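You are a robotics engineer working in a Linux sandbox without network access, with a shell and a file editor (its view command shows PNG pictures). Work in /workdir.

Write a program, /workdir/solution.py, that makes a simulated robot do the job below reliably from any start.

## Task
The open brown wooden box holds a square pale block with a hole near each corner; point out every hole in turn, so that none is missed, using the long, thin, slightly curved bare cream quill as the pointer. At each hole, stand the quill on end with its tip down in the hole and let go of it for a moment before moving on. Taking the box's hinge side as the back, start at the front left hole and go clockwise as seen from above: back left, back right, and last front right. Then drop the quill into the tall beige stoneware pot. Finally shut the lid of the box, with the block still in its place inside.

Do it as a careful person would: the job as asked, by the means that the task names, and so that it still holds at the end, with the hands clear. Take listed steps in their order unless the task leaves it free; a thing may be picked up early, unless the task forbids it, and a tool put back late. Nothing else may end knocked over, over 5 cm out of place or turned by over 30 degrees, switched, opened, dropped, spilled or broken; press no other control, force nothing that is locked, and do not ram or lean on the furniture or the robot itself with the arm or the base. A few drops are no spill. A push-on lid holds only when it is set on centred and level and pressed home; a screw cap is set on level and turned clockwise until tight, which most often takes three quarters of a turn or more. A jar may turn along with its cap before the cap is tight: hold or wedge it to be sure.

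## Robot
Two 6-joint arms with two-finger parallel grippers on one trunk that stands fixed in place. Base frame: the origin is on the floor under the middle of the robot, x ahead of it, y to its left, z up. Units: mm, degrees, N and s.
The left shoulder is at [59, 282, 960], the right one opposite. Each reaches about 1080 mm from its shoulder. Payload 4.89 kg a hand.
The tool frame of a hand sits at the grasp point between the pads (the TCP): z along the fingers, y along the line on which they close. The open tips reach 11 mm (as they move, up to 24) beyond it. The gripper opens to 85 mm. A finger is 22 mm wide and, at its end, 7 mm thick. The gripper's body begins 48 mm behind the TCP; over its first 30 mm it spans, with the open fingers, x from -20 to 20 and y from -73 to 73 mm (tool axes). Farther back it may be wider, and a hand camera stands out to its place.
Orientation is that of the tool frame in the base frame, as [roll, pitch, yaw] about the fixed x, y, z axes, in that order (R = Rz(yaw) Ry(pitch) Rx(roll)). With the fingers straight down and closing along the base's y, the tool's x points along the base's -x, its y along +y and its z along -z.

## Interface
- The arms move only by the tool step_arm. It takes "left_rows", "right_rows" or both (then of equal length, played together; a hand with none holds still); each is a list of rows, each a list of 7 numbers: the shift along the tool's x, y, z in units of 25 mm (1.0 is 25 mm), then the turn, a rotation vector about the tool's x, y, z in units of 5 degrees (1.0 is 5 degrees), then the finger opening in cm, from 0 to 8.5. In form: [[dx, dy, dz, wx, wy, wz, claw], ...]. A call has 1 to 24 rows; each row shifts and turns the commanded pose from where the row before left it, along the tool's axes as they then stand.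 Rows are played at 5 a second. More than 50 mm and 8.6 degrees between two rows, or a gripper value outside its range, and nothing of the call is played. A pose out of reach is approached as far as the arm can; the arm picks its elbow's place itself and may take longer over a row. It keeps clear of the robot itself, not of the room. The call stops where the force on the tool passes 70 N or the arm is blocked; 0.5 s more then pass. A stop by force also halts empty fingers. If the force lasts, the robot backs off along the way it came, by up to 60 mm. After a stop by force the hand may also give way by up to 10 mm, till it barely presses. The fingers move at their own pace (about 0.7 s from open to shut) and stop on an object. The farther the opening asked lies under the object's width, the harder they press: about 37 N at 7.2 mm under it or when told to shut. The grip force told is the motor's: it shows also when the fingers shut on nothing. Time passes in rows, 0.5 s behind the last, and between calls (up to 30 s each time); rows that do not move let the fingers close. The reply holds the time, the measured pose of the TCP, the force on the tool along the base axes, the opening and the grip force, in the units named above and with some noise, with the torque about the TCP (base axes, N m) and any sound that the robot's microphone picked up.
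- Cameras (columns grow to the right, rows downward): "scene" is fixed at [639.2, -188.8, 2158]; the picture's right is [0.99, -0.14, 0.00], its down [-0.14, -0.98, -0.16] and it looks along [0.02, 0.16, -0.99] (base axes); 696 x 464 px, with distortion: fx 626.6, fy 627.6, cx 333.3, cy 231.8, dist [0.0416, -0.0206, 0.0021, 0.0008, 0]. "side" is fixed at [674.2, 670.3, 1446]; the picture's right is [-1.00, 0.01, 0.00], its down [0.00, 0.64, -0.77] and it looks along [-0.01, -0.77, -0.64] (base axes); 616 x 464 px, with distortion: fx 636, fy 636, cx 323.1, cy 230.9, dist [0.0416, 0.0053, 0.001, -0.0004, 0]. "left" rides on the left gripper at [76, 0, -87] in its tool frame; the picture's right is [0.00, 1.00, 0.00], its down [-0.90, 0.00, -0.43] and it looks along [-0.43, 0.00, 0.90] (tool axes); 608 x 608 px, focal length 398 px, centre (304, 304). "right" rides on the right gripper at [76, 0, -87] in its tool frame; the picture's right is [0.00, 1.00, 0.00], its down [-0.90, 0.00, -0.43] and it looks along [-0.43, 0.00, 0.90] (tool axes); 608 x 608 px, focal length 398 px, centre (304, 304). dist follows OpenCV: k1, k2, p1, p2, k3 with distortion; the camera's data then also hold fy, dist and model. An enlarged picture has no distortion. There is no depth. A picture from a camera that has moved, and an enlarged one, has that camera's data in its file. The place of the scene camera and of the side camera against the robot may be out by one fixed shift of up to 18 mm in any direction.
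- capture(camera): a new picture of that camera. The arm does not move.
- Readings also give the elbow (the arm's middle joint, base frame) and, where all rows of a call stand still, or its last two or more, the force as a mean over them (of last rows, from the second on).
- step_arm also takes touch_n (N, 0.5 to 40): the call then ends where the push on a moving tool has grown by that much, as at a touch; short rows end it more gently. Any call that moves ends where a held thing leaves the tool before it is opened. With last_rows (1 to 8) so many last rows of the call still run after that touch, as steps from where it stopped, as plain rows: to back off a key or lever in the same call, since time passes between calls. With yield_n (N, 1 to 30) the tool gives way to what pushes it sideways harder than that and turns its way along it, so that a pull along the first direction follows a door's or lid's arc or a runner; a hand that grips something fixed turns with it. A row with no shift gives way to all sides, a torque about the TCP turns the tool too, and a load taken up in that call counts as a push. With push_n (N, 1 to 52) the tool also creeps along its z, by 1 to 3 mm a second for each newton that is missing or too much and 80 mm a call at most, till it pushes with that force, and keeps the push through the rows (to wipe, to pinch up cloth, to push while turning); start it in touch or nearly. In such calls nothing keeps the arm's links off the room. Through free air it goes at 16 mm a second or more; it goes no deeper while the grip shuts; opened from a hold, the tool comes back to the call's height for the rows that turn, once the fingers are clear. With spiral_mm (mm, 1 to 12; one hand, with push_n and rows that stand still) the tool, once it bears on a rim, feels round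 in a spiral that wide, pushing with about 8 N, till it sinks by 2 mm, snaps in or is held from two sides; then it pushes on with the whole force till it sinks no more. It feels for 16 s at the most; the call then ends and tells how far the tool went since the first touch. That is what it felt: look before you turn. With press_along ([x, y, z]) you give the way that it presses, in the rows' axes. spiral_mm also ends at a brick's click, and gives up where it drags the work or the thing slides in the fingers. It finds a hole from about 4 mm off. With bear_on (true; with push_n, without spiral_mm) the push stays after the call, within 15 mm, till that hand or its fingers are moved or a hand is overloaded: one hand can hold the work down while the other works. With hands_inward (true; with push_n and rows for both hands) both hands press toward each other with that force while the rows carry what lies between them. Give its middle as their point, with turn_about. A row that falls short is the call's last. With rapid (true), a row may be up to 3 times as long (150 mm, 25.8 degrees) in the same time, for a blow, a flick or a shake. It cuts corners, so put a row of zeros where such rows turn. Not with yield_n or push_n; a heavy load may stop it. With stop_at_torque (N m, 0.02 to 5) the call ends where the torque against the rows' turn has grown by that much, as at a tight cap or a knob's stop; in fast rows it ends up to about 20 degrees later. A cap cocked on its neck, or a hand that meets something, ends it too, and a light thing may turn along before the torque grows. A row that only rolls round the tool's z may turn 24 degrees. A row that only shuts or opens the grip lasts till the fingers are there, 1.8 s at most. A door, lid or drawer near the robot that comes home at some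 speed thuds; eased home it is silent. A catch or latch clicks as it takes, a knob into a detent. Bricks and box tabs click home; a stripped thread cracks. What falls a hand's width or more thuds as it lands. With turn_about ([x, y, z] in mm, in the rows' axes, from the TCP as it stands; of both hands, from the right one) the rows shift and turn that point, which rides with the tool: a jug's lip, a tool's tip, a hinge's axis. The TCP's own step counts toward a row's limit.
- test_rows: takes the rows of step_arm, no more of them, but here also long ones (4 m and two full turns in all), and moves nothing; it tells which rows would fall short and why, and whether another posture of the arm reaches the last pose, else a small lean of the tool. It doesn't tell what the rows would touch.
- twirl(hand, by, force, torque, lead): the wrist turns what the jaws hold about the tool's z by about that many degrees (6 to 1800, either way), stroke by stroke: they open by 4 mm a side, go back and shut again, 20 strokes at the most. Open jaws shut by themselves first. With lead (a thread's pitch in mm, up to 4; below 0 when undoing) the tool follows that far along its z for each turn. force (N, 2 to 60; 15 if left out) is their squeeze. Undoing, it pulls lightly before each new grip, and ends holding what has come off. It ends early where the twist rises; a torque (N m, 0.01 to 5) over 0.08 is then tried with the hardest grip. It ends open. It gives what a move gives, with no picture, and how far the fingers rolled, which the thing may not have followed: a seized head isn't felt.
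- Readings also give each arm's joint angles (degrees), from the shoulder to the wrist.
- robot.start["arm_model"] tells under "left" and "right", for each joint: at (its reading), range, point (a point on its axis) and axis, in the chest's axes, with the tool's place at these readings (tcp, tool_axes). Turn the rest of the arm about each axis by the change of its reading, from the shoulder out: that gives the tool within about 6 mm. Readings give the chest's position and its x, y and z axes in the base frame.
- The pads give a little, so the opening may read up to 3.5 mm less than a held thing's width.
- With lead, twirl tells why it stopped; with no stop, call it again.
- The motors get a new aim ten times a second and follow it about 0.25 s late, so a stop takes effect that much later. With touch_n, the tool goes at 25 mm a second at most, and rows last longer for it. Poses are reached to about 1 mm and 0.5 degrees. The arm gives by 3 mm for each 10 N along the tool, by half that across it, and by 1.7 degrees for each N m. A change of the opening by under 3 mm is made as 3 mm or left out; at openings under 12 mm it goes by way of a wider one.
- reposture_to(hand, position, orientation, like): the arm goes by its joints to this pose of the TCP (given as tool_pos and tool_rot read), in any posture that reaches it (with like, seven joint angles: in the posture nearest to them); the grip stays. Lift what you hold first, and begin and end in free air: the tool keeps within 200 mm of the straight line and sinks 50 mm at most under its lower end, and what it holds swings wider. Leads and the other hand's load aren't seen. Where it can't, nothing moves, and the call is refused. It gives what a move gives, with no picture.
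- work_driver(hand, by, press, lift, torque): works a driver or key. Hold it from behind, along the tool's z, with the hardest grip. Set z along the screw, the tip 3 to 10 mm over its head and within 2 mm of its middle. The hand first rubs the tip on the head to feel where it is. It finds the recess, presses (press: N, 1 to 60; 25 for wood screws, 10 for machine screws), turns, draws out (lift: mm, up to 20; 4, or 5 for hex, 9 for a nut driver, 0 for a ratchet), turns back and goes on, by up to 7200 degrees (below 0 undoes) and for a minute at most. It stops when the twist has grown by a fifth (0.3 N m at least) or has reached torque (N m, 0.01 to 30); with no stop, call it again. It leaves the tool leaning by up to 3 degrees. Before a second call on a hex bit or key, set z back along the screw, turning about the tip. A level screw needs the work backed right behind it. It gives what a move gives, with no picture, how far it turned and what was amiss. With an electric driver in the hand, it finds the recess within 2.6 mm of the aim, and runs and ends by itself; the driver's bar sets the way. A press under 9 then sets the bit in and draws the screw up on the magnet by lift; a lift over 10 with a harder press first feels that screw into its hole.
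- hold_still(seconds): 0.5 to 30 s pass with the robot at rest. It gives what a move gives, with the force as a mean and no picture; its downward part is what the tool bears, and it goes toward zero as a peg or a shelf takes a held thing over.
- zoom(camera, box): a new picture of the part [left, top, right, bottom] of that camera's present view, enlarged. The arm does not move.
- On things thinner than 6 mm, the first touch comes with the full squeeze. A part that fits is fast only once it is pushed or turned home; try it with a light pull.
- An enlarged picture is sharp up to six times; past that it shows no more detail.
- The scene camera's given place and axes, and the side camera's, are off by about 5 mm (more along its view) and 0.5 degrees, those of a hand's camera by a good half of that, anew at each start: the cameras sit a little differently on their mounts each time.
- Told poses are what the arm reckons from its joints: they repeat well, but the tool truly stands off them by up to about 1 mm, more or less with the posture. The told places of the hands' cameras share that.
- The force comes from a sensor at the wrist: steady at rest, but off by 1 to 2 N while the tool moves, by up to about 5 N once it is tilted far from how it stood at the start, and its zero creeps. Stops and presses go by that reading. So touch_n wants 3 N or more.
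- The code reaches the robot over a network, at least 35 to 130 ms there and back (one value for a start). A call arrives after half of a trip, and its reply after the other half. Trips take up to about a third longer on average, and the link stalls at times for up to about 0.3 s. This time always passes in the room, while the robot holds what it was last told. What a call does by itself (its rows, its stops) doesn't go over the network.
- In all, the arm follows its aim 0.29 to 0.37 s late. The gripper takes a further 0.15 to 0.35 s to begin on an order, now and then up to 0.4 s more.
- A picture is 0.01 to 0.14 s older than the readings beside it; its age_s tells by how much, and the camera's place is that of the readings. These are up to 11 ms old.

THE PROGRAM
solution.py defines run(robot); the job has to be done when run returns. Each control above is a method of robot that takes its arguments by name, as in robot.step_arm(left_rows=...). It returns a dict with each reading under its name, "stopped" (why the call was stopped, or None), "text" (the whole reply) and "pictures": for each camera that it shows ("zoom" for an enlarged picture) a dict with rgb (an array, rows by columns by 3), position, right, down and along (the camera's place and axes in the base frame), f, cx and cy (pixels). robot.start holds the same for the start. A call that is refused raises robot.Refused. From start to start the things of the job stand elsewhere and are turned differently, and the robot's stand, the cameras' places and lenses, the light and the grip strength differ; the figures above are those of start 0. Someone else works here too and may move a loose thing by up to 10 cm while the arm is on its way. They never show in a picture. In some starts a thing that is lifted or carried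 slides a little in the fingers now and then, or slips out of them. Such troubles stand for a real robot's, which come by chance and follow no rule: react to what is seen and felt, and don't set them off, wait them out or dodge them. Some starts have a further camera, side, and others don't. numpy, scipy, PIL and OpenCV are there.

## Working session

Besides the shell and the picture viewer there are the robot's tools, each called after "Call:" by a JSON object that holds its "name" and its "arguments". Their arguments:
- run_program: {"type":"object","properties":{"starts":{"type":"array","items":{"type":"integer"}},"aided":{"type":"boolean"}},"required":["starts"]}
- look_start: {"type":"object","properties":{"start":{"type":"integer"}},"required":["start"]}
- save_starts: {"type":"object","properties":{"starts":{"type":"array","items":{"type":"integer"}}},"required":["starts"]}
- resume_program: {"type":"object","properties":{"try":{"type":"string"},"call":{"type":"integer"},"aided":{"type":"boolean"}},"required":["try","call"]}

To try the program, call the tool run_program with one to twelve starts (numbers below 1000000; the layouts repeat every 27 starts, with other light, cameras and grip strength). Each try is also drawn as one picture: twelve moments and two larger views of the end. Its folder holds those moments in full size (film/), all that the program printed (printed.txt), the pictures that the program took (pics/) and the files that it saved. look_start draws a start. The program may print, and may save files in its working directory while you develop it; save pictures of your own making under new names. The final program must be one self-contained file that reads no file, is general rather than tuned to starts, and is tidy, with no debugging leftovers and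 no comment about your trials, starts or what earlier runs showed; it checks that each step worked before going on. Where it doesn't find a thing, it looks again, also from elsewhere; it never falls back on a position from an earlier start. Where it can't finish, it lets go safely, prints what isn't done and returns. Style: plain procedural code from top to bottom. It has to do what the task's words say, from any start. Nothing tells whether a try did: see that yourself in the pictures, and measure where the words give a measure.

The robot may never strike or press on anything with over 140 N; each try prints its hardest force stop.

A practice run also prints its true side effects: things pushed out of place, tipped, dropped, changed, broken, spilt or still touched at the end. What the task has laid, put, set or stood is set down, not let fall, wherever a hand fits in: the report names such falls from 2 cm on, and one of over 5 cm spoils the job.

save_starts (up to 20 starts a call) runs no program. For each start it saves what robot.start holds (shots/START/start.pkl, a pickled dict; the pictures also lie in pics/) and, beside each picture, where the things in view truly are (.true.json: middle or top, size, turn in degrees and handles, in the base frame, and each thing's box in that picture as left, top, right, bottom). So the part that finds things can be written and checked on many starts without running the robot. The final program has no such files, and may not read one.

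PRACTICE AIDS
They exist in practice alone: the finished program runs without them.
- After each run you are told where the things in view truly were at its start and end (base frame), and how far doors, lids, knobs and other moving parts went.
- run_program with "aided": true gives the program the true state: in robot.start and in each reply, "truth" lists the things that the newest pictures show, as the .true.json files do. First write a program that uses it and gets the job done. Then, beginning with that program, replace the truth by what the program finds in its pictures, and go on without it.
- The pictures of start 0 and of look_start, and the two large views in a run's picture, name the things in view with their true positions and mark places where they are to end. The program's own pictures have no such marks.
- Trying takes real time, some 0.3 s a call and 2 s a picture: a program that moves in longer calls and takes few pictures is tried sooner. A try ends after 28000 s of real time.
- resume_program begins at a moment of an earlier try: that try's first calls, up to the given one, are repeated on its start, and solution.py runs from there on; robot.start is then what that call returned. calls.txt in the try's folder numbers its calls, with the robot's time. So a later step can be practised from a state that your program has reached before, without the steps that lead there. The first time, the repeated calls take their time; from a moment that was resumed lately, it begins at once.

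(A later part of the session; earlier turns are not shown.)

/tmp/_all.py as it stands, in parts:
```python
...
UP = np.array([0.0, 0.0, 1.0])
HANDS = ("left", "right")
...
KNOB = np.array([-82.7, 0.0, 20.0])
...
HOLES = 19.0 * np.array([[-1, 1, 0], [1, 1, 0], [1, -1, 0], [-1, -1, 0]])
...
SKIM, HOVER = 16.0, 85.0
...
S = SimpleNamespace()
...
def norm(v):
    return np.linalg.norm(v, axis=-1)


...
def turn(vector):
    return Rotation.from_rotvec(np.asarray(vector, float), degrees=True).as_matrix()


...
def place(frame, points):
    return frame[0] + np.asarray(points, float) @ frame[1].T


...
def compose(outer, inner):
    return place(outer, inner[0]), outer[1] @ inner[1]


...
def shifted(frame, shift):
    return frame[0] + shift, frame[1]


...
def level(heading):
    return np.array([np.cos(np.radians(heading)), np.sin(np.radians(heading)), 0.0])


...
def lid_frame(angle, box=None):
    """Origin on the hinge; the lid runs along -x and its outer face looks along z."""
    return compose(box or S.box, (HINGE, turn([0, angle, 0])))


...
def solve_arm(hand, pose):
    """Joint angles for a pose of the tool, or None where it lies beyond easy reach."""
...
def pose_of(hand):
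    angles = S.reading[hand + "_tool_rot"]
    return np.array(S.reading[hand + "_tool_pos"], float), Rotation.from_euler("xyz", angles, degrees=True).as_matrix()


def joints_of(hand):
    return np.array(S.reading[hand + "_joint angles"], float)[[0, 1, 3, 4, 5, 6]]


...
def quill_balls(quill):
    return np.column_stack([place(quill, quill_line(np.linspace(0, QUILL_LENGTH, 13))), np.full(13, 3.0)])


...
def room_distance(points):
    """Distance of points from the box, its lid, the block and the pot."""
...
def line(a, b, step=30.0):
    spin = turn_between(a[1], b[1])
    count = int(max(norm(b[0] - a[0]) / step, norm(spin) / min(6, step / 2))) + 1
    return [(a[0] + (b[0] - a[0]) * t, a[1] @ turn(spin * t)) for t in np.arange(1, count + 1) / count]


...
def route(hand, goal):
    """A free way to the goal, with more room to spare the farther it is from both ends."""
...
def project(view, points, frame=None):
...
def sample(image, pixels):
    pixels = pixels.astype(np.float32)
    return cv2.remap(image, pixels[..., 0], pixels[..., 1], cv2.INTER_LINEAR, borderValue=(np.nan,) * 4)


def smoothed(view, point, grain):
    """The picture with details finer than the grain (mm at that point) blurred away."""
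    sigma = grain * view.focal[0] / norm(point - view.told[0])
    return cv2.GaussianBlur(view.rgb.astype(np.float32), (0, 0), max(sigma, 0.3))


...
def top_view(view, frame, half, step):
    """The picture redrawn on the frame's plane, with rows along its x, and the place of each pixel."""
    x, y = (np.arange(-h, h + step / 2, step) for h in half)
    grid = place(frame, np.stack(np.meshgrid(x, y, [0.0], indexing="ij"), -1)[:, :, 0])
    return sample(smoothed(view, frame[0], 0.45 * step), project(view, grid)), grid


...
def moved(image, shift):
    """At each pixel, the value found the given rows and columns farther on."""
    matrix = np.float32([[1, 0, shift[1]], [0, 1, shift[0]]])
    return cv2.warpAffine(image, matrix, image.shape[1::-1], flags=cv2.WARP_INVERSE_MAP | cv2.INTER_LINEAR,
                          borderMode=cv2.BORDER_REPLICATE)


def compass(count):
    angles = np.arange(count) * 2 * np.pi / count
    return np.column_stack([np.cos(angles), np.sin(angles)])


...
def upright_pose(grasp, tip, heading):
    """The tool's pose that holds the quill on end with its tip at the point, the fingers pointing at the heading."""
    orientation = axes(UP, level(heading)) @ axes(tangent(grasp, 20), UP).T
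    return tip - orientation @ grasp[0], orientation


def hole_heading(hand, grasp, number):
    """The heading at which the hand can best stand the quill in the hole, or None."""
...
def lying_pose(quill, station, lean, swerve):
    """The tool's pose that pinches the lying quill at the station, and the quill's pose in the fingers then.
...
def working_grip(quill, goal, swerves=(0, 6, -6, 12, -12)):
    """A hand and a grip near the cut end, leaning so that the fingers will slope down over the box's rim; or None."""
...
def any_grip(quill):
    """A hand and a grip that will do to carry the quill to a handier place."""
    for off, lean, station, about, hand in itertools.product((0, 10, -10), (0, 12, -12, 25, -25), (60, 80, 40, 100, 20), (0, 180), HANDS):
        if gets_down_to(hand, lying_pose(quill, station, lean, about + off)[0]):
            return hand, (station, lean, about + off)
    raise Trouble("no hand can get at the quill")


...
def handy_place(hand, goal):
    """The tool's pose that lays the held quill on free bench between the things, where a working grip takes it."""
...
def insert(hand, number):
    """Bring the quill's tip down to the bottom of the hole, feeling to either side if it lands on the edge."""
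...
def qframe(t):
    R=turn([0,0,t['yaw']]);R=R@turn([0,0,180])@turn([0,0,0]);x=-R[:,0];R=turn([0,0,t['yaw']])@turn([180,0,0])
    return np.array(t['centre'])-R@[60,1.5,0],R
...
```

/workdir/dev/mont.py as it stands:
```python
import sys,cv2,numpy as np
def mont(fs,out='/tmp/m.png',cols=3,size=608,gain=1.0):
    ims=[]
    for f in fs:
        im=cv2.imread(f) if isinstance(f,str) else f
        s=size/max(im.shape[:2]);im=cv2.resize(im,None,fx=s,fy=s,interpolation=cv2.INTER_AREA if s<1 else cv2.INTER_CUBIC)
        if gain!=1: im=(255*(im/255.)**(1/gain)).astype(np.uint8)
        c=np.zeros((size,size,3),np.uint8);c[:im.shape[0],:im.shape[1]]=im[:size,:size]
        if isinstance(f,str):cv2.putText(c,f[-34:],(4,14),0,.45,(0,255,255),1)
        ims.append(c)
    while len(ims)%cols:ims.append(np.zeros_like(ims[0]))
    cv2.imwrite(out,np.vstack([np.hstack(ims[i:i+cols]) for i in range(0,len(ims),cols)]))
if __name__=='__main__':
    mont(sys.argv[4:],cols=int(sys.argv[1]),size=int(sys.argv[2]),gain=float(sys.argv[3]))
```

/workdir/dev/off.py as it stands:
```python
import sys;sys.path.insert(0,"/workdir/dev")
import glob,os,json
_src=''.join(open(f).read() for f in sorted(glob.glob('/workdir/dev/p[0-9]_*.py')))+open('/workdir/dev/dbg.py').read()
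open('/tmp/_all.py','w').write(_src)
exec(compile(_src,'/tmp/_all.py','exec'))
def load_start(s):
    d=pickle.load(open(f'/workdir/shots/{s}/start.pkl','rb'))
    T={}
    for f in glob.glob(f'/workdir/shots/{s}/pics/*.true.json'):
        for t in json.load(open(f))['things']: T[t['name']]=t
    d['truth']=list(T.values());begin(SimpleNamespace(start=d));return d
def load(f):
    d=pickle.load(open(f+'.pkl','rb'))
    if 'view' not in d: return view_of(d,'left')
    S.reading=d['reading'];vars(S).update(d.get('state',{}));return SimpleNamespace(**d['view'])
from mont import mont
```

Call:
{"name": "run_program", "arguments": {"starts": [7,3,10,2], "aided": true}}

```text
start 7: the program crashed; ended at 144 s after 90 calls; force stops 0; side effects: none; picture: runs/020_start7/film.png
truly, at the start (base frame, mm): curved long quill middle [702.0, -178.0, 762.0], turned -136.0 degrees; first jig hole top [811.0, 219.0, 771.0], turned -90.0 degrees; third jig hole top [849.0, 219.0, 771.0], turned -90.0 degrees; fourth jig hole top [849.0, 181.0, 771.0], turned -90.0 degrees; second jig hole top [811.0, 181.0, 771.0], turned -90.0 degrees; stoneware feather pot middle [749.0, -331.0, 822.0], turned -178.0 degrees; chair box lid middle [882.0, 200.0, 882.0], turned to 92.1 degrees (shut 0.0, open 105.0); wooden chair box middle [830.0, 200.0, 795.0], turned -90.0 degrees; four-hole leg jig middle [830.0, 200.0, 774.0], turned -90.0 degrees
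truly, at the end (base frame, mm): curved long quill middle [789.0, -143.0, 762.0], turned -135.0 degrees; first jig hole top [811.0, 219.0, 771.0], turned -90.0 degrees; third jig hole top [849.0, 219.0, 771.0], turned -90.0 degrees; fourth jig hole top [849.0, 181.0, 771.0], turned -90.0 degrees; second jig hole top [811.0, 181.0, 771.0], turned -90.0 degrees; stoneware feather pot middle [749.0, -331.0, 822.0], turned -178.0 degrees; chair box lid middle [882.0, 200.0, 882.0], turned to 92.1 degrees (shut 0.0, open 105.0); feather barb middle [970.0, -185.0, 760.0], turned -60.0 degrees; white soaking dish middle [995.0, -430.0, 780.0], turned -90.0 degrees; long feather tray middle [1080.0, -285.0, 770.0], turned -90.0 degrees; barred tail feather middle [1084.0, -287.0, 770.0], turned 0.0 degrees; white goose feather middle [1080.0, -246.0, 770.0], turned -1.0 degrees
truly, parts that move: chair box lid turns from 0 (shut) to 105 (open) degrees: 92.1 at the start, 92.1 to 92.1 on the way, 92.1 at the end
Traceback (most recent call last):
  File "solution.py", line 1663, in run
    h,pose,grasp=approach_quill(quill,0);fresh=False
                 ~~~~~~~~~~~~~~^^^^^^^^^
  File "solution.py", line 1143, in approach_quill
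    travel(hand, shifted(pose, height * UP))
    ~~~~~~^^^^^^^^^^^^^^^^^^^^^^^^^^^^^^^^^^
  File "solution.py", line 383, in travel
    raise Trouble("no free way for the %s hand" % hand)
<run_path>.Trouble: no free way for the left hand

During handling of the above exception, another exception occurred:

Traceback (most recent call last):
  File "solution.py", line 1683, in run
    LOG('R',told,slow,'LOST',*r0,phase,str(t)[:20].replace(' ','_'),q and round(norm(np.array(q['centre'])-was)))
                              ^^
UnboundLocalError: cannot access local variable 'r0' where it is not associated with a value

start 3: the program ran to its end; ended at 2550 s after 1370 calls; force stops 0; side effects: none; picture: runs/020_start3/film.png
truly, at the start (base frame, mm): curved long quill middle [770.0, -152.0, 762.0], turned -180.0 degrees; first jig hole top [761.0, 169.0, 771.0], turned -90.0 degrees; third jig hole top [799.0, 169.0, 771.0], turned -90.0 degrees; fourth jig hole top [799.0, 131.0, 771.0], turned -90.0 degrees; second jig hole top [761.0, 131.0, 771.0], turned -90.0 degrees; stoneware feather pot middle [799.0, -315.0, 822.0], turned 139.0 degrees; chair box lid middle [832.0, 150.0, 882.0], turned to 92.1 degrees (shut 0.0, open 105.0)
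truly, at the end (base frame, mm): curved long quill middle [860.0, -127.0, 765.0], turned -157.0 degrees; first jig hole top [761.0, 169.0, 771.0], turned -90.0 degrees; third jig hole top [799.0, 169.0, 771.0], turned -90.0 degrees; fourth jig hole top [799.0, 131.0, 771.0], turned -90.0 degrees; second jig hole top [761.0, 131.0, 771.0], turned -90.0 degrees; stoneware feather pot middle [799.0, -315.0, 822.0], turned 139.0 degrees; chair box lid middle [832.0, 150.0, 882.0], turned to 92.1 degrees (shut 0.0, open 105.0); feather barb middle [920.0, -235.0, 760.0], turned -60.0 degrees; dark grey feather middle [932.0, -10.0, 763.0], turned 65.0 degrees; barred wing feather middle [1019.0, -114.0, 764.0], turned -21.0 degrees; wooden chair box middle [780.0, 150.0, 795.0], turned -90.0 degrees; thick quill rail middle [981.0, 35.0, 762.0], turned -112.0 degrees; tan downy feather middle [1045.0, -88.0, 764.0], turned -12.0 degrees; four-hole leg jig middle [780.0, 150.0, 774.0], turned -90.0 degrees; speckled pheasant feather middle [1041.0, -103.0, 763.0], turned -11.0 degrees; small spotted feather middle [1010.0, 24.0, 763.0], turned 6.0 degrees
truly, parts that move: chair box lid turns from 0 (shut) to 105 (open) degrees: 92.1 at the start, 92.1 to 92.1 on the way, 92.1 at the end

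start 10: the program ran to its end; ended at 2996 s after 1472 calls; force stops 0; side effects: none; picture: runs/020_start10/film.png
truly, at the start (base frame, mm): curved long quill middle [732.0, -13.0, 762.0], turned 121.0 degrees; first jig hole top [811.0, 169.0, 771.0], turned -90.0 degrees; third jig hole top [849.0, 169.0, 771.0], turned -90.0 degrees; fourth jig hole top [849.0, 131.0, 771.0], turned -90.0 degrees; second jig hole top [811.0, 131.0, 771.0], turned -90.0 degrees; stoneware feather pot middle [793.0, -282.0, 822.0], turned 132.0 degrees; chair box lid middle [882.0, 150.0, 882.0], turned to 92.1 degrees (shut 0.0, open 105.0)
truly, at the end (base frame, mm): curved long quill middle [741.0, -21.0, 762.0], turned 105.0 degrees; first jig hole top [811.0, 169.0, 771.0], turned -90.0 degrees; third jig hole top [849.0, 169.0, 771.0], turned -90.0 degrees; fourth jig hole top [849.0, 131.0, 771.0], turned -90.0 degrees; second jig hole top [811.0, 131.0, 771.0], turned -90.0 degrees; stoneware feather pot middle [793.0, -282.0, 822.0], turned 132.0 degrees; chair box lid middle [882.0, 150.0, 882.0], turned to 92.1 degrees (shut 0.0, open 105.0); wooden chair box middle [830.0, 150.0, 795.0], turned -90.0 degrees; four-hole leg jig middle [830.0, 150.0, 774.0], turned -90.0 degrees; dark grey feather middle [982.0, -10.0, 763.0], turned 65.0 degrees; thick quill rail middle [1031.0, 35.0, 762.0], turned -112.0 degrees; small spotted feather middle [1060.0, 24.0, 763.0], turned 6.0 degrees; white quill offcut middle [1083.0, -55.0, 762.0], turned -34.0 degrees; thin clear quill tube middle [1092.0, -1.0, 761.0], turned -54.0 degrees; pointed clear quill tube middle [1090.0, 68.0, 762.0], turned -92.0 degrees; barred wing feather middle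 [1069.0, -114.0, 764.0], turned -21.0 degrees
truly, parts that move: chair box lid turns from 0 (shut) to 105 (open) degrees: 92.1 at the start, 92.1 to 92.1 on the way, 92.1 at the end

start 2: the program ran to its end; ended at 1291 s after 695 calls; force stops 0; side effects: quill upright curved on the floor; quill upright curved was dropped, not set down; picture: runs/020_start2/film.png
truly, at the start (base frame, mm): curved long quill middle [731.0, 15.0, 762.0], turned -76.0 degrees; first jig hole top [861.0, 219.0, 771.0], turned -90.0 degrees; third jig hole top [899.0, 219.0, 771.0], turned -90.0 degrees; fourth jig hole top [899.0, 181.0, 771.0], turned -90.0 degrees; second jig hole top [861.0, 181.0, 771.0], turned -90.0 degrees; stoneware feather pot middle [811.0, -158.0, 822.0], turned 138.0 degrees; chair box lid middle [932.0, 200.0, 882.0], turned to 92.1 degrees (shut 0.0, open 105.0)
truly, at the end (base frame, mm): curved long quill middle [605.0, -15.0, 4.0], turned 128.0 degrees; first jig hole top [861.0, 219.0, 771.0], turned -90.0 degrees; third jig hole top [899.0, 219.0, 771.0], turned -90.0 degrees; fourth jig hole top [899.0, 181.0, 771.0], turned -90.0 degrees; second jig hole top [861.0, 181.0, 771.0], turned -90.0 degrees; stoneware feather pot middle [811.0, -158.0, 822.0], turned 138.0 degrees; chair box lid middle [932.0, 200.0, 882.0], turned to 92.1 degrees (shut 0.0, open 105.0); wooden chair box middle [880.0, 200.0, 795.0], turned -90.0 degrees; four-hole leg jig middle [880.0, 200.0, 774.0], turned -90.0 degrees; dark grey feather middle [1032.0, 40.0, 763.0], turned 65.0 degrees; thick quill rail middle [1081.0, 85.0, 762.0], turned -112.0 degrees; small spotted feather middle [1110.0, 74.0, 763.0], turned 6.0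 degrees; barred wing feather middle [1119.0, -64.0, 764.0], turned -21.0 degrees; tan downy feather middle [1145.0, -38.0, 764.0], turned -12.0 degrees
truly, parts that move: chair box lid turns from 0 (shut) to 105 (open) degrees: 92.1 at the start, 92.1 to 92.1 on the way, 92.1 at the end
```

```bash
cd /workdir; cat > dev/r.sh <<'E'
for d in /workdir/runs/$1_start*; do echo "== ${d##*/} $(tail -1 $d/printed.txt)"; grep -E '^[0-9]+ R ' $d/log.txt | grep ' ok ' | awk '{k=$3" "$4; n[k]++; w[k]+=$6; f[k]+=$7; w2[k]+=$8; f2[k]+=$9} END{for(k in n) printf "  %s ok %d w %.1f f %.0f -> %.1f %.0f\n",k,n[k],w[k]/n[k],f[k]/n[k],w2[k]/n[k],f2[k]/n[k]}' | sort; grep -E '^[0-9]+ (R .*LOST|LOST)' $d/log.txt | sed -E 's/^[0-9]+ LOST [a-z]* stopped in row ([0-9]+).*/r\1/; s/the_quill_has_left_t//' | tr '\n' ';' | cut -c1-900; echo; done
E
bash dev/r.sh 020
```

```text
== 020_start10 
  0.0 0 ok 26 w 2.9 f 38 -> 2.9 38
  0.0 1 ok 26 w 2.9 f 38 -> 2.9 38
  2.2 0 ok 26 w 2.9 f 38 -> 2.9 38
  2.2 1 ok 25 w 2.9 f 38 -> 2.9 38
309 LOST left None [ -69.22 -217.56   46.9 ] [-0.45  0.89 -0.  ];314 R 2.2 1 LOST 4.0 0.7 lift  0;

== 020_start2 
  0.0 0 ok 9 w 3.0 f 34 -> 3.0 33
  0.0 1 ok 10 w 3.0 f 34 -> 3.0 34
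  2.2 0 ok 8 w 3.0 f 33 -> 2.9 33
  2.2 1 ok 8 w 3.0 f 34 -> 3.0 34
r18;226 R 0.0 0 LOST 3.1 33.5 carry  9;r7;300 R 2.2 0 LOST 3.1 33.7 lift  3;r10;474 R 2.2 1 LOST 3.1 33.1 carry  16;r7;872 R 2.2 0 LOST 2.8 33.6 lift  4;1286 LOST left None [-209.5  -103.83   47.61] [ 0.63 -0.78  0.  ];1291 R 2.2 1 LOST 2.0 0.3 lift  767;

== 020_start3 
  0.0 0 ok 16 w 2.9 f 19 -> 2.9 19
  0.0 1 ok 17 w 2.8 f 19 -> 2.8 19
  2.2 0 ok 15 w 2.8 f 19 -> 2.7 19
  2.2 1 ok 18 w 2.9 f 19 -> 2.9 19
r6;138 R 2.2 0 LOST 2.7 18.8 lift  2;r12;202 R 2.2 1 LOST 2.7 18.6 lift  12;r7;262 R 2.2 0 LOST 3.2 19.1 lift  5;r8;402 R 0.0 1 LOST 2.7 19.1 lift  2;r7;493 R 2.2 0 LOST 2.7 18.3 lift  8;r24;627 R 2.2 0 LOST 3.2 18.7 carry  5;r7;934 R 0.0 0 LOST 3.2 19.2 lift  11;r14;1056 R 0.0 0 LOST 3.2 18.5 carry  29;r7;1322 R 0.0 0 LOST 2.7 18.8 carry  55;r9;1624 R 2.2 0 LOST 3.2 19.3 carry  3;r8;1688 R 2.2 1 LOST 3.2 19.1 lift  3;r8;2014 R 0.0 1 LOST 2.7 18.6 lift  6;r14;2260 R 0.0 1 LOST 2.7 18.6 lift  4;r4;2428 R 0.0 0 LOST 0.0 14.3 lift  4;r16;2550 R 0.0 0 LOST 3.2 18.6 carry  54;

== 020_start7 UnboundLocalError: cannot access local variable 'r0' where it is not associated with a value
```

```bash
cd /workdir; tail -8 runs/020_start2/log.txt | cut -c1-200; ls runs/020_start2/film | head -20; cat > /tmp/e.py <<'E'
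exec(open('/workdir/dev/off.py').read())
ims=[]
for s in (2,0,17,10,20,5):
    d=load_start(s);v=S.views['scene']
    im,grid=top_view(v,(np.array([800.,0,760]),np.eye(3)),[350,500],2.5)
    im=(255*(np.nan_to_num(im)/255)**.7).astype(np.uint8)[::-1,::-1,::-1].copy()
    for x in range(500,1150,100):
        r=int((1150-x)/2.5);cv2.line(im,(0,r),(12,r),(0,255,255));cv2.putText(im,str(x),(14,r+4),0,.35,(0,255,255))
    T={t['name']:t for t in d['truth']}
    cv2.putText(im,f"{s} box {T['chair box lid']['pivot'][0]-47:.0f}",(150,12),0,.45,(0,255,255))
    ims.append(im)
cv2.imwrite('/tmp/m.png',np.vstack([np.hstack(ims[:3]),np.hstack(ims[3:])]))
E
python3 /tmp/e.py
```

```text
1238 R 2.2 0 ok 2.8 33.5 2.8 33.8
1244 lying 122 [707.86  47.35 760.49] -50.98 116.0 116.0 [120.0, 0.0]
1244 grip left (100.0, 20, 0)
1246 lying 123 [707.29  47.25 760.38] -50.98 110.0 116.0 [120.0, 0.0]
1248 lying 124 [707.23  47.73 760.53] -50.99 116.0 116.0 [120.0, 0.0]
1267 R 0.0 1 ok 3.1 34.0 3.1 33.9
1286 LOST left None [-209.5  -103.83   47.61] [ 0.63 -0.78  0.  ]
1291 R 2.2 1 LOST 2.0 0.3 lift the_quill_has_left_t 767
00_0s.png
01_43s.png
02_96s.png
03_142s.png
04_202s.png
05_319s.png
06_441s.png
07_679s.png
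08_794s.png
09_930s.png
10_1146s.png
11_1291s.png
```

View /tmp/m.png

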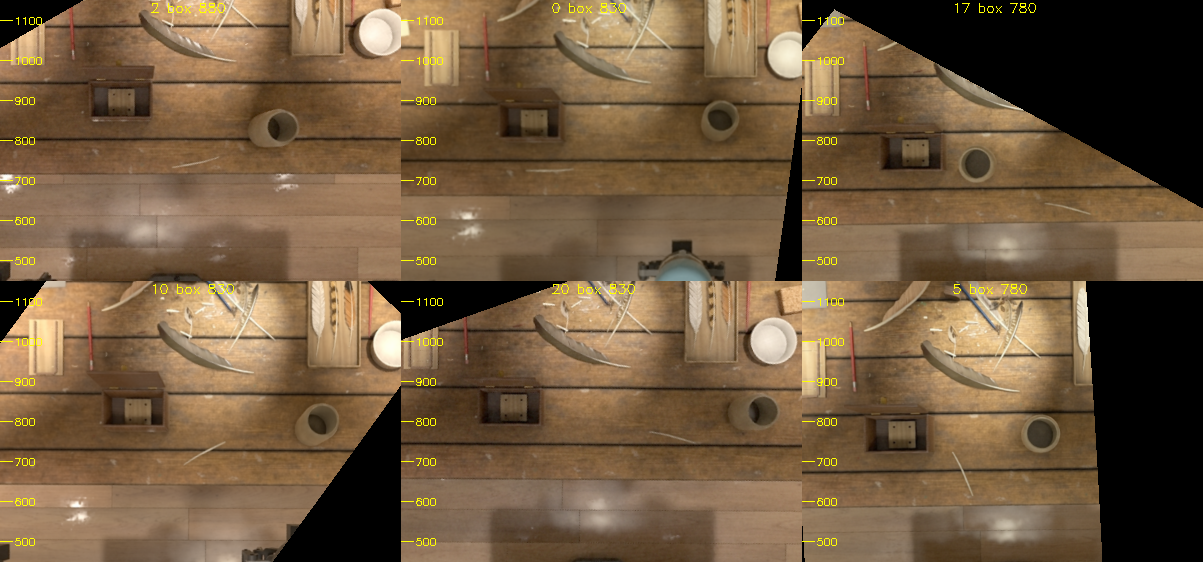

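```bash
cd /workdir; cat runs/01[6-9]_start*/log.txt runs/020_start*/log.txt | grep -E '^[0-9]+ ident' | python3 -c "
import sys,re,collections
A=collections.defaultdict(list)
for l in sys.stdin:
    m=re.match(r'\d+ ident \d+ \[(.*?)\] (\S+) (\S+) (\S+) \[(.*?)\] (\S+)',l)
    p=[float(x) for x in m[1].split()];sl=[float(x) for x in m[5].split()]
    if m[6]=='False' or float(m[3])<80:continue
    e=float(m[6])
    A[(p[0]>925,len(sl),float(m[3])>95,max(sl+[0])<2)].append(e)
for k in sorted(A):print('far,ends,seen95,slackok',k,len(A[k]),sorted(A[k])[:4],sorted(A[k])[-8:])
"; grep -h -E '^[0-9]+ ident' runs/017_start0/log.txt | awk '$NF<0.3 && $NF!="False"' | cut -c1-120;  cat runs/01[6-9]_start*/log.txt runs/020_start*/log.txt | grep -E '^[0-9]+ ident' | awk '$NF>0.16 && $NF<0.3 && $NF!="False"' | cut -c1-100 | head -30
```

```text
far,ends,seen95,slackok (False, 0, False, True) 10 [0.27, 0.31, 0.32, 0.35] [0.32, 0.35, 0.35, 0.39, 0.43, 0.58, 0.61, 0.89]
far,ends,seen95,slackok (False, 0, True, True) 1 [0.56] [0.56]
far,ends,seen95,slackok (False, 1, False, True) 4 [0.12, 0.17, 0.37, 0.63] [0.12, 0.17, 0.37, 0.63]
far,ends,seen95,slackok (False, 1, True, True) 9 [0.1, 0.11, 0.12, 0.23] [0.11, 0.12, 0.23, 0.32, 0.33, 0.55, 0.62, 0.71]
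far,ends,seen95,slackok (False, 2, True, False) 7 [0.12, 0.13, 0.15, 0.17] [0.12, 0.13, 0.15, 0.17, 0.2, 0.26, 0.81]
far,ends,seen95,slackok (False, 2, True, True) 91 [0.08, 0.08, 0.08, 0.08] [0.19, 0.21, 0.21, 0.23, 0.25, 0.26, 0.27, 0.67]
far,ends,seen95,slackok (True, 0, False, True) 37 [0.3, 0.31, 0.34, 0.34] [0.62, 0.64, 0.66, 0.67, 0.68, 0.69, 0.83, 0.87]
far,ends,seen95,slackok (True, 0, True, True) 38 [0.22, 0.24, 0.33, 0.33] [0.81, 0.81, 0.81, 0.82, 0.99, 1.0, 1.02, 1.18]
far,ends,seen95,slackok (True, 1, False, True) 14 [0.11, 0.18, 0.22, 0.32] [0.39, 0.4, 0.44, 0.47, 0.52, 0.54, 0.6, 0.68]
far,ends,seen95,slackok (True, 1, True, True) 81 [0.18, 0.18, 0.19, 0.2] [0.76, 0.79, 0.85, 0.86, 0.9, 0.92, 0.95, 0.99]
far,ends,seen95,slackok (True, 2, True, False) 2 [0.27, 0.9] [0.27, 0.9]
far,ends,seen95,slackok (True, 2, True, True) 2 [0.1, 0.6] [0.1, 0.6]
112 ident 022 [713.99 116.76 762.03] -88.09 116.0 116.0 [0.59 0.22] 0.1
162 ident 039 [1044.11 -341.75  762.04] -3.6 115.5 115.5 [] 0.24
181 ident 054 [1055.05 -145.85  762.1 ] -131.53 108.0 116.0 [0.] 0.2
181 ident 055 [1036.73 -101.44  762.14] 151.98 116.0 116.0 [0.02] 0.28
244 ident 085 [1040.26 -341.36  762.03] -4.71 111.0 115.5 [] 0.22
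264 ident 099 [1055.66 -145.31  762.1 ] -131.55 107.0 116.0 [0.01] 0.18
364 ident 121 [1041.83 -341.81  762.04] -4.04 116.0 116.0 [0.] 0.25
106 ident 024 [842.56 -53.95 762.86] 35.72 87.5 87.5 [0.02] 0.17
153 ident 031 [1008.09  -93.21  762.03] -132.64 104.5 116.0 [4.66 0.09] 0.27
210 ident 046 [1004.5   -96.44  762.03] -132.45 107.0 116.0 [0.] 0.26
162 ident 039 [1044.11 -341.75  762.04] -3.6 115.5 115.5 [] 0.24
181 ident 054 [1055.05 -145.85  762.1 ] -131.53 108.0 116.0 [0.] 0.2
181 ident 055 [1036.73 -101.44  762.14] 151.98 116.0 116.0 [0.02] 0.28
244 ident 085 [1040.26 -341.36  762.03] -4.71 111.0 115.5 [] 0.22
264 ident 099 [1055.66 -145.31  762.1 ] -131.55 107.0 116.0 [0.01] 0.18
364 ident 121 [1041.83 -341.81  762.04] -4.04 116.0 116.0 [0.] 0.25
99 ident 024 [1002.49 -102.56  761.62] -129.79 68.0 75.0 [] 0.26
107 ident 022 [ 768.62 -152.04  761.6 ] 177.87 116.0 116.0 [0.18 0.08] 0.23
187 ident 039 [ 985.82 -102.37  761.63] -28.39 116.0 116.0 [0.01] 0.26
206 ident 051 [ 889.26 -115.46  761.6 ] 79.54 80.5 115.5 [] 0.27
140 ident 034 [942.86   6.95 762.13] 76.96 97.0 99.5 [0.02] 0.19
89 ident 022 [ 998.28 -108.39  761.54] -129.5 67.0 74.5 [] 0.17
86 ident 019 [ 769.25 -151.71  761.68] 177.71 116.0 116.0 [0.19 0.07] 0.26
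241 ident 032 [726.03  45.82 760.87] 102.58 69.0 69.0 [] 0.19
86 ident 019 [ 769.78 -151.23  761.78] 177.76 116.0 116.0 [0.18 0.08] 0.21
88 ident 020 [891.8  152.05 761.44] 87.2 16.0 29.0 [0.01] 0.26
133 ident 034 [1058.62  -88.45  761.5 ] -131.85 92.5 102.0 [0.01] 0.22
323 ident 031 [718.77  22.83 761.15] 114.86 48.0 48.0 [] 0.21
229 ident 026 [733.15  36.86 760.58] -81.9 75.0 76.0 [] 0.19
256 ident 041 [738.18  21.73 760.78] -82.12 114.5 116.0 [2.89 0.13] 0.26
262 ident 046 [736.57  21.45 760.74] -81.97 116.0 116.0 [1.31 0.38] 0.27
268 ident 052 [1074.25 -349.64  761.41] -179.37 116.0 116.0 [0.01] 0.21
268 ident 054 [996.05 -25.13 760.66] 75.75 66.0 66.0 [0.06] 0.24
302 ident 060 [733.72  43.97 760.64] -81.35 73.5 73.5 [] 0.2
881 ident 098 [718.01  46.52 760.72] -60.01 116.0 116.0 [2.74 0.19] 0.2
901 ident 107 [721.65  50.12 760.76] -60.92 101.5 116.0 [0.] 0.23
907 ident 110 [723.31  47.32 760.76] -61.12 116.0 116.0 [0.3  0.11] 0.21
```

```bash
cd /workdir; cat > /tmp/rt.py <<'E'
exec(open('/workdir/dev/off.py').read())
import time
def put(h,p):
    S.reading=dict(S.reading);q=solve_arm(h,p);S.reading[h+'_tool_pos']=p[0];S.reading[h+'_tool_rot']=Rotation.from_matrix(p[1]).as_euler('xyz',degrees=True);S.reading[h+'_joint angles']=np.insert(q,2,0)
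def setup(s,rng=None):
    d=load_start(s);T={t['name']:t for t in d['truth']}
    piv=T['chair box lid']['pivot'];c=np.array([piv[0]-47,piv[1],760.])
    S.box=(c,np.eye(3));S.block=(c+23.2*UP,np.eye(3));S.pot=np.array([*T['stoneware feather pot']['centre'][:2],885.])
    Q=qframe(T['curved long quill'])
    if rng is not None:
      for _ in range(50):
        m=place(Q,[60,0,0])+level(rng.uniform(0,360))*rng.uniform(20,100);R=turn(rng.uniform(-40,40)*UP)@Q[1];Q2=(m-60*R[:,0],R);P=quill_balls(Q2)[:,:3]
        if room_distance(P).min()>8 and P[:,0].min()>c[0]-170:Q=Q2;break
    for h in HANDS:put(h,S.home[h])
    return Q
def show(h,goal):
    t0=time.time();path=route(h,goal)
    if path is None:return 'NONE',None
    M=np.array([place(compose(p,S.grasp),[60,0,0]) for p in [pose_of(h)]+path]);x=M[:,0]-S.box[0][0]
    return 'n%d x0 %.0f min %.0f max %.0f out%d z %.0f pot %.0f t%.1f'%(len(path),x[0],x.min(),x.max(),(x<-125).sum(),M[:,2].max()-760,norm(M[:,:2]-S.pot[:2]).min(),time.time()-t0),x
if __name__=='__main__':
  rng=np.random.default_rng(0)
  for k,s in enumerate(list(range(27))*int(sys.argv[1])):
    Q=setup(s,rng if k>26 else None);g=working_grip(Q,0)
    if g:
        h,g=g;p,S.grasp=lying_pose(Q,*g);S.holder=h;S.opening[h]=1.;put(h,shifted(p,LIFT*UP if 'LIFT' in globals() else 70*UP))
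        goal=upright_pose(S.grasp,place(S.block,HOLES[0]+[0,0,HOVER]),hole_heading(h,S.grasp,0));r,x=show(h,goal);kind='hole'
    else:
      try:
        h,g=any_grip(Q);p,S.grasp=lying_pose(Q,*g);S.holder=h;S.opening[h]=1.;S.bench=list(quill_balls(Q)[:,0]);put(h,shifted(p,LIFT*UP if 'LIFT' in globals() else 70*UP))
        r,x=show(h,shifted(handy_place(h,0),50*UP));kind='lay'
      except Trouble as e:r,x,kind=str(e),None,'T'
    if len(sys.argv)>2 or x is None or x.min()<min(x[0]-5,-110) or x.max()>max(x[0]+5,70):print(k,s,kind,h[0],g,r)
E
python3 /tmp/rt.py 1 all
```

```text
0 0 hole l (100.0, 26, -6) n23 x0 -108 min -108 max -19 out0 z 218 pot 435 t0.0
1 1 hole l (100.0, 15, 0) n25 x0 -22 min -31 max -20 out0 z 168 pot 171 t0.0
2 2 hole l (100.0, 20, 0) n23 x0 -148 min -148 max -19 out5 z 218 pot 190 t0.0
3 3 hole l (100.0, 20, 0) n34 x0 -10 min -24 max -8 out0 z 218 pot 164 t0.0
4 4 lay r (60, 0, 0) n7 x0 8 min 8 max 8 out0 z 72 pot 197 t0.0
5 5 hole l (100.0, 15, 0) n22 x0 -99 min -99 max -20 out0 z 218 pot 210 t0.0
6 6 hole r (100.0, 20, 0) n28 x0 -156 min -156 max -20 out9 z 218 pot 321 t0.0
7 7 hole l (100.0, 20, 0) n30 x0 -127 min -127 max -19 out1 z 218 pot 159 t0.0
8 8 lay r (60, 0, 0) n4 x0 59 min 29 max 59 out0 z 72 pot 190 t0.0
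9 9 lay l (60, 0, 0) n50 x0 -35 min -37 max -33 out0 z 72 pot 123 t0.0
10 10 hole l (100.0, 20, 0) n25 x0 -99 min -99 max -19 out0 z 218 pot 275 t0.0
11 11 hole l (100.0, 20, 0) n31 x0 -100 min -100 max -19 out0 z 218 pot 176 t0.0
12 12 hole l (100.0, 20, 0) n33 x0 -137 min -137 max -19 out3 z 218 pot 176 t0.0
13 13 hole r (100.0, 20, 0) n20 x0 -101 min -101 max -20 out0 z 218 pot 397 t0.0
14 14 hole l (100.0, 20, 0) n29 x0 15 min -24 max 15 out0 z 168 pot 336 t0.1
15 15 lay l (60, 0, 0) n14 x0 -119 min -119 max -119 out0 z 72 pot 222 t0.0
16 16 hole l (100.0, 15, 6) n22 x0 -56 min -56 max -20 out0 z 218 pot 266 t0.0
17 17 hole l (100.0, 20, 0) n26 x0 -143 min -143 max -19 out5 z 288 pot 48 t0.1
18 18 hole r (100.0, 20, 0) n25 x0 -47 min -49 max -19 out0 z 218 pot 309 t0.0
19 19 hole l (100.0, 26, 0) n23 x0 -104 min -104 max -19 out0 z 218 pot 428 t0.0
20 20 hole l (100.0, 20, 0) n20 x0 -71 min -71 max -19 out0 z 218 pot 191 t0.0
21 21 hole l (100.0, 20, 0) n29 x0 -67 min -67 max -19 out0 z 218 pot 130 t0.0
22 22 lay r (20, 0, 0) n4 x0 -33 min -33 max -33 out0 z 72 pot 95 t0.0
23 23 hole l (100.0, 20, 0) n23 x0 -117 min -117 max -19 out0 z 218 pot 461 t0.0
24 24 hole l (100.0, 15, 0) n20 x0 -130 min -130 max -20 out2 z 218 pot 423 t0.0
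25 25 hole l (100.0, 20, 0) n34 x0 -91 min -91 max -19 out0 z 193 pot 28 t0.1
26 26 hole r (100.0, 20, 0) n30 x0 2 min -22 max 2 out0 z 192 pot 117 t0.1
```

```bash
cd /workdir; cat dev/ed.py; cat > /tmp/k.py <<'E'
exec(open('/workdir/dev/off.py').read())
def knob_rise(views):
    shut=place(lid_frame(0),KNOB-[0,0,5])
    offsets=np.stack(np.meshgrid(np.arange(-14,14.1),np.arange(-14,14.1),np.arange(-10,30.1),indexing='ij'),-1).reshape(29,-1,3)
    votes=[]
    for view in views:
        shade=np.log(smoothed(view,shut,2.0)[...,1]+6)
        reach=11*view.focal[0]/norm(shut-view.told[0])
        blob=shade-np.max([moved(shade,u*reach) for u in compass(10)],0)
        votes.append(np.nan_to_num(sample(blob,project(view,shut+offsets)),nan=-1).ravel())
    best=np.minimum(*votes).argmax();b2=np.sum(votes,0).argmax()
    return offsets.reshape(-1,3)[best],[round(float(v[best]),2) for v in votes],offsets.reshape(-1,3)[b2],[round(float(v.max()),2) for v in votes]
for r,a,b,o in (('017_start8',81,82,79),('017_start5',48,49,46),('017_start10',48,49,46),('017_start17',52,53,50),('017_start3',80,81,78)):
    vs=[load(glob.glob(f'/workdir/runs/{r}/{n:03d}_*.pkl')[0][:-4]) for n in (a,b)]
    print(r,knob_rise(vs),S.box[0])
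for r in sorted(glob.glob('/workdir/runs/016_start*')):
    fs=sorted(glob.glob(r+'/*_box.pkl'))[-2:]
    if fs: vs=[load(f[:-4]) for f in fs];print(r[-10:],fs[0][-11:],knob_rise(vs),S.box[0],S.lid)
E
python3 /tmp/k.py
```

```text
def sub(f,a,b,n=1):
    f='/workdir/dev/'+f;s=open(f).read();assert s.count(a)>=1,(f,a);open(f,'w').write(s.replace(a,b) if n==0 else s.replace(a,b,n))
def cut(f,a,b,new):
    f='/workdir/dev/'+f;s=open(f).read();i=s.index(a);j=s.index(b,i+1) if b else len(s);open(f,'w').write(s[:i]+new+s[j:])
017_start8 (array([-2.,  1.,  4.]), [0.62, 0.55], array([-2.,  0.,  5.]), [0.63, 0.55]) [829.65 250.57 760.23]
017_start5 (array([0., 3., 4.]), [0.55, 0.51], array([-1.,  0.,  6.]), [0.66, 0.51]) [780.05 250.69 759.74]
017_start10 (array([-14., -14., -10.]), [-0.04, -1.0], array([ 7.,  0., -9.]), [0.69, -1.0]) [829.28 149.58 759.41]
017_start17 (array([-14., -14., -10.]), [-0.05, -1.0], array([ 8.,  0., -7.]), [0.65, -1.0]) [779.27 200.37 759.72]
017_start3 (array([-14., -14., -10.]), [-0.03, -1.0], array([ 7.,  0., -6.]), [0.65, -1.0]) [779.67 148.9  759.7 ]
016_start0 012_box.pkl (array([-9., -3., -9.]), [0.01, -0.02], array([-10.,  -5., -10.]), [0.08, -0.0]) [830.05 149.73 760.03] 92.0
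016_start1 012_box.pkl (array([ -8.,  -9., -10.]), [0.04, -0.0], array([ -8.,  -6., -10.]), [0.06, 0.05]) [829.94 250.42 760.38] 92.0
016_start2 012_box.pkl (array([ -9.,  11., -10.]), [0.01, -0.04], array([-13., -14.,  18.]), [0.1, 0.02]) [879.74 199.7  758.91] 92.0
016_start4 012_box.pkl (array([ -9.,   0., -10.]), [0.01, -0.01], array([-9., 14., -8.]), [0.07, 0.06]) [829.74 199.37 761.35] 92.0
016_start6 012_box.pkl (array([ -9.,  -7., -10.]), [-0.01, -0.02], array([-11., -11., -10.]), [0.16, 0.02]) [879.66 199.8  760.37] 92.0
016_start9 012_box.pkl (array([ -9.,   0., -10.]), [-0.01, -0.01], array([ -8.,  -8., -10.]), [0.03, 0.02]) [780.27 200.27 759.91] 92.0
```

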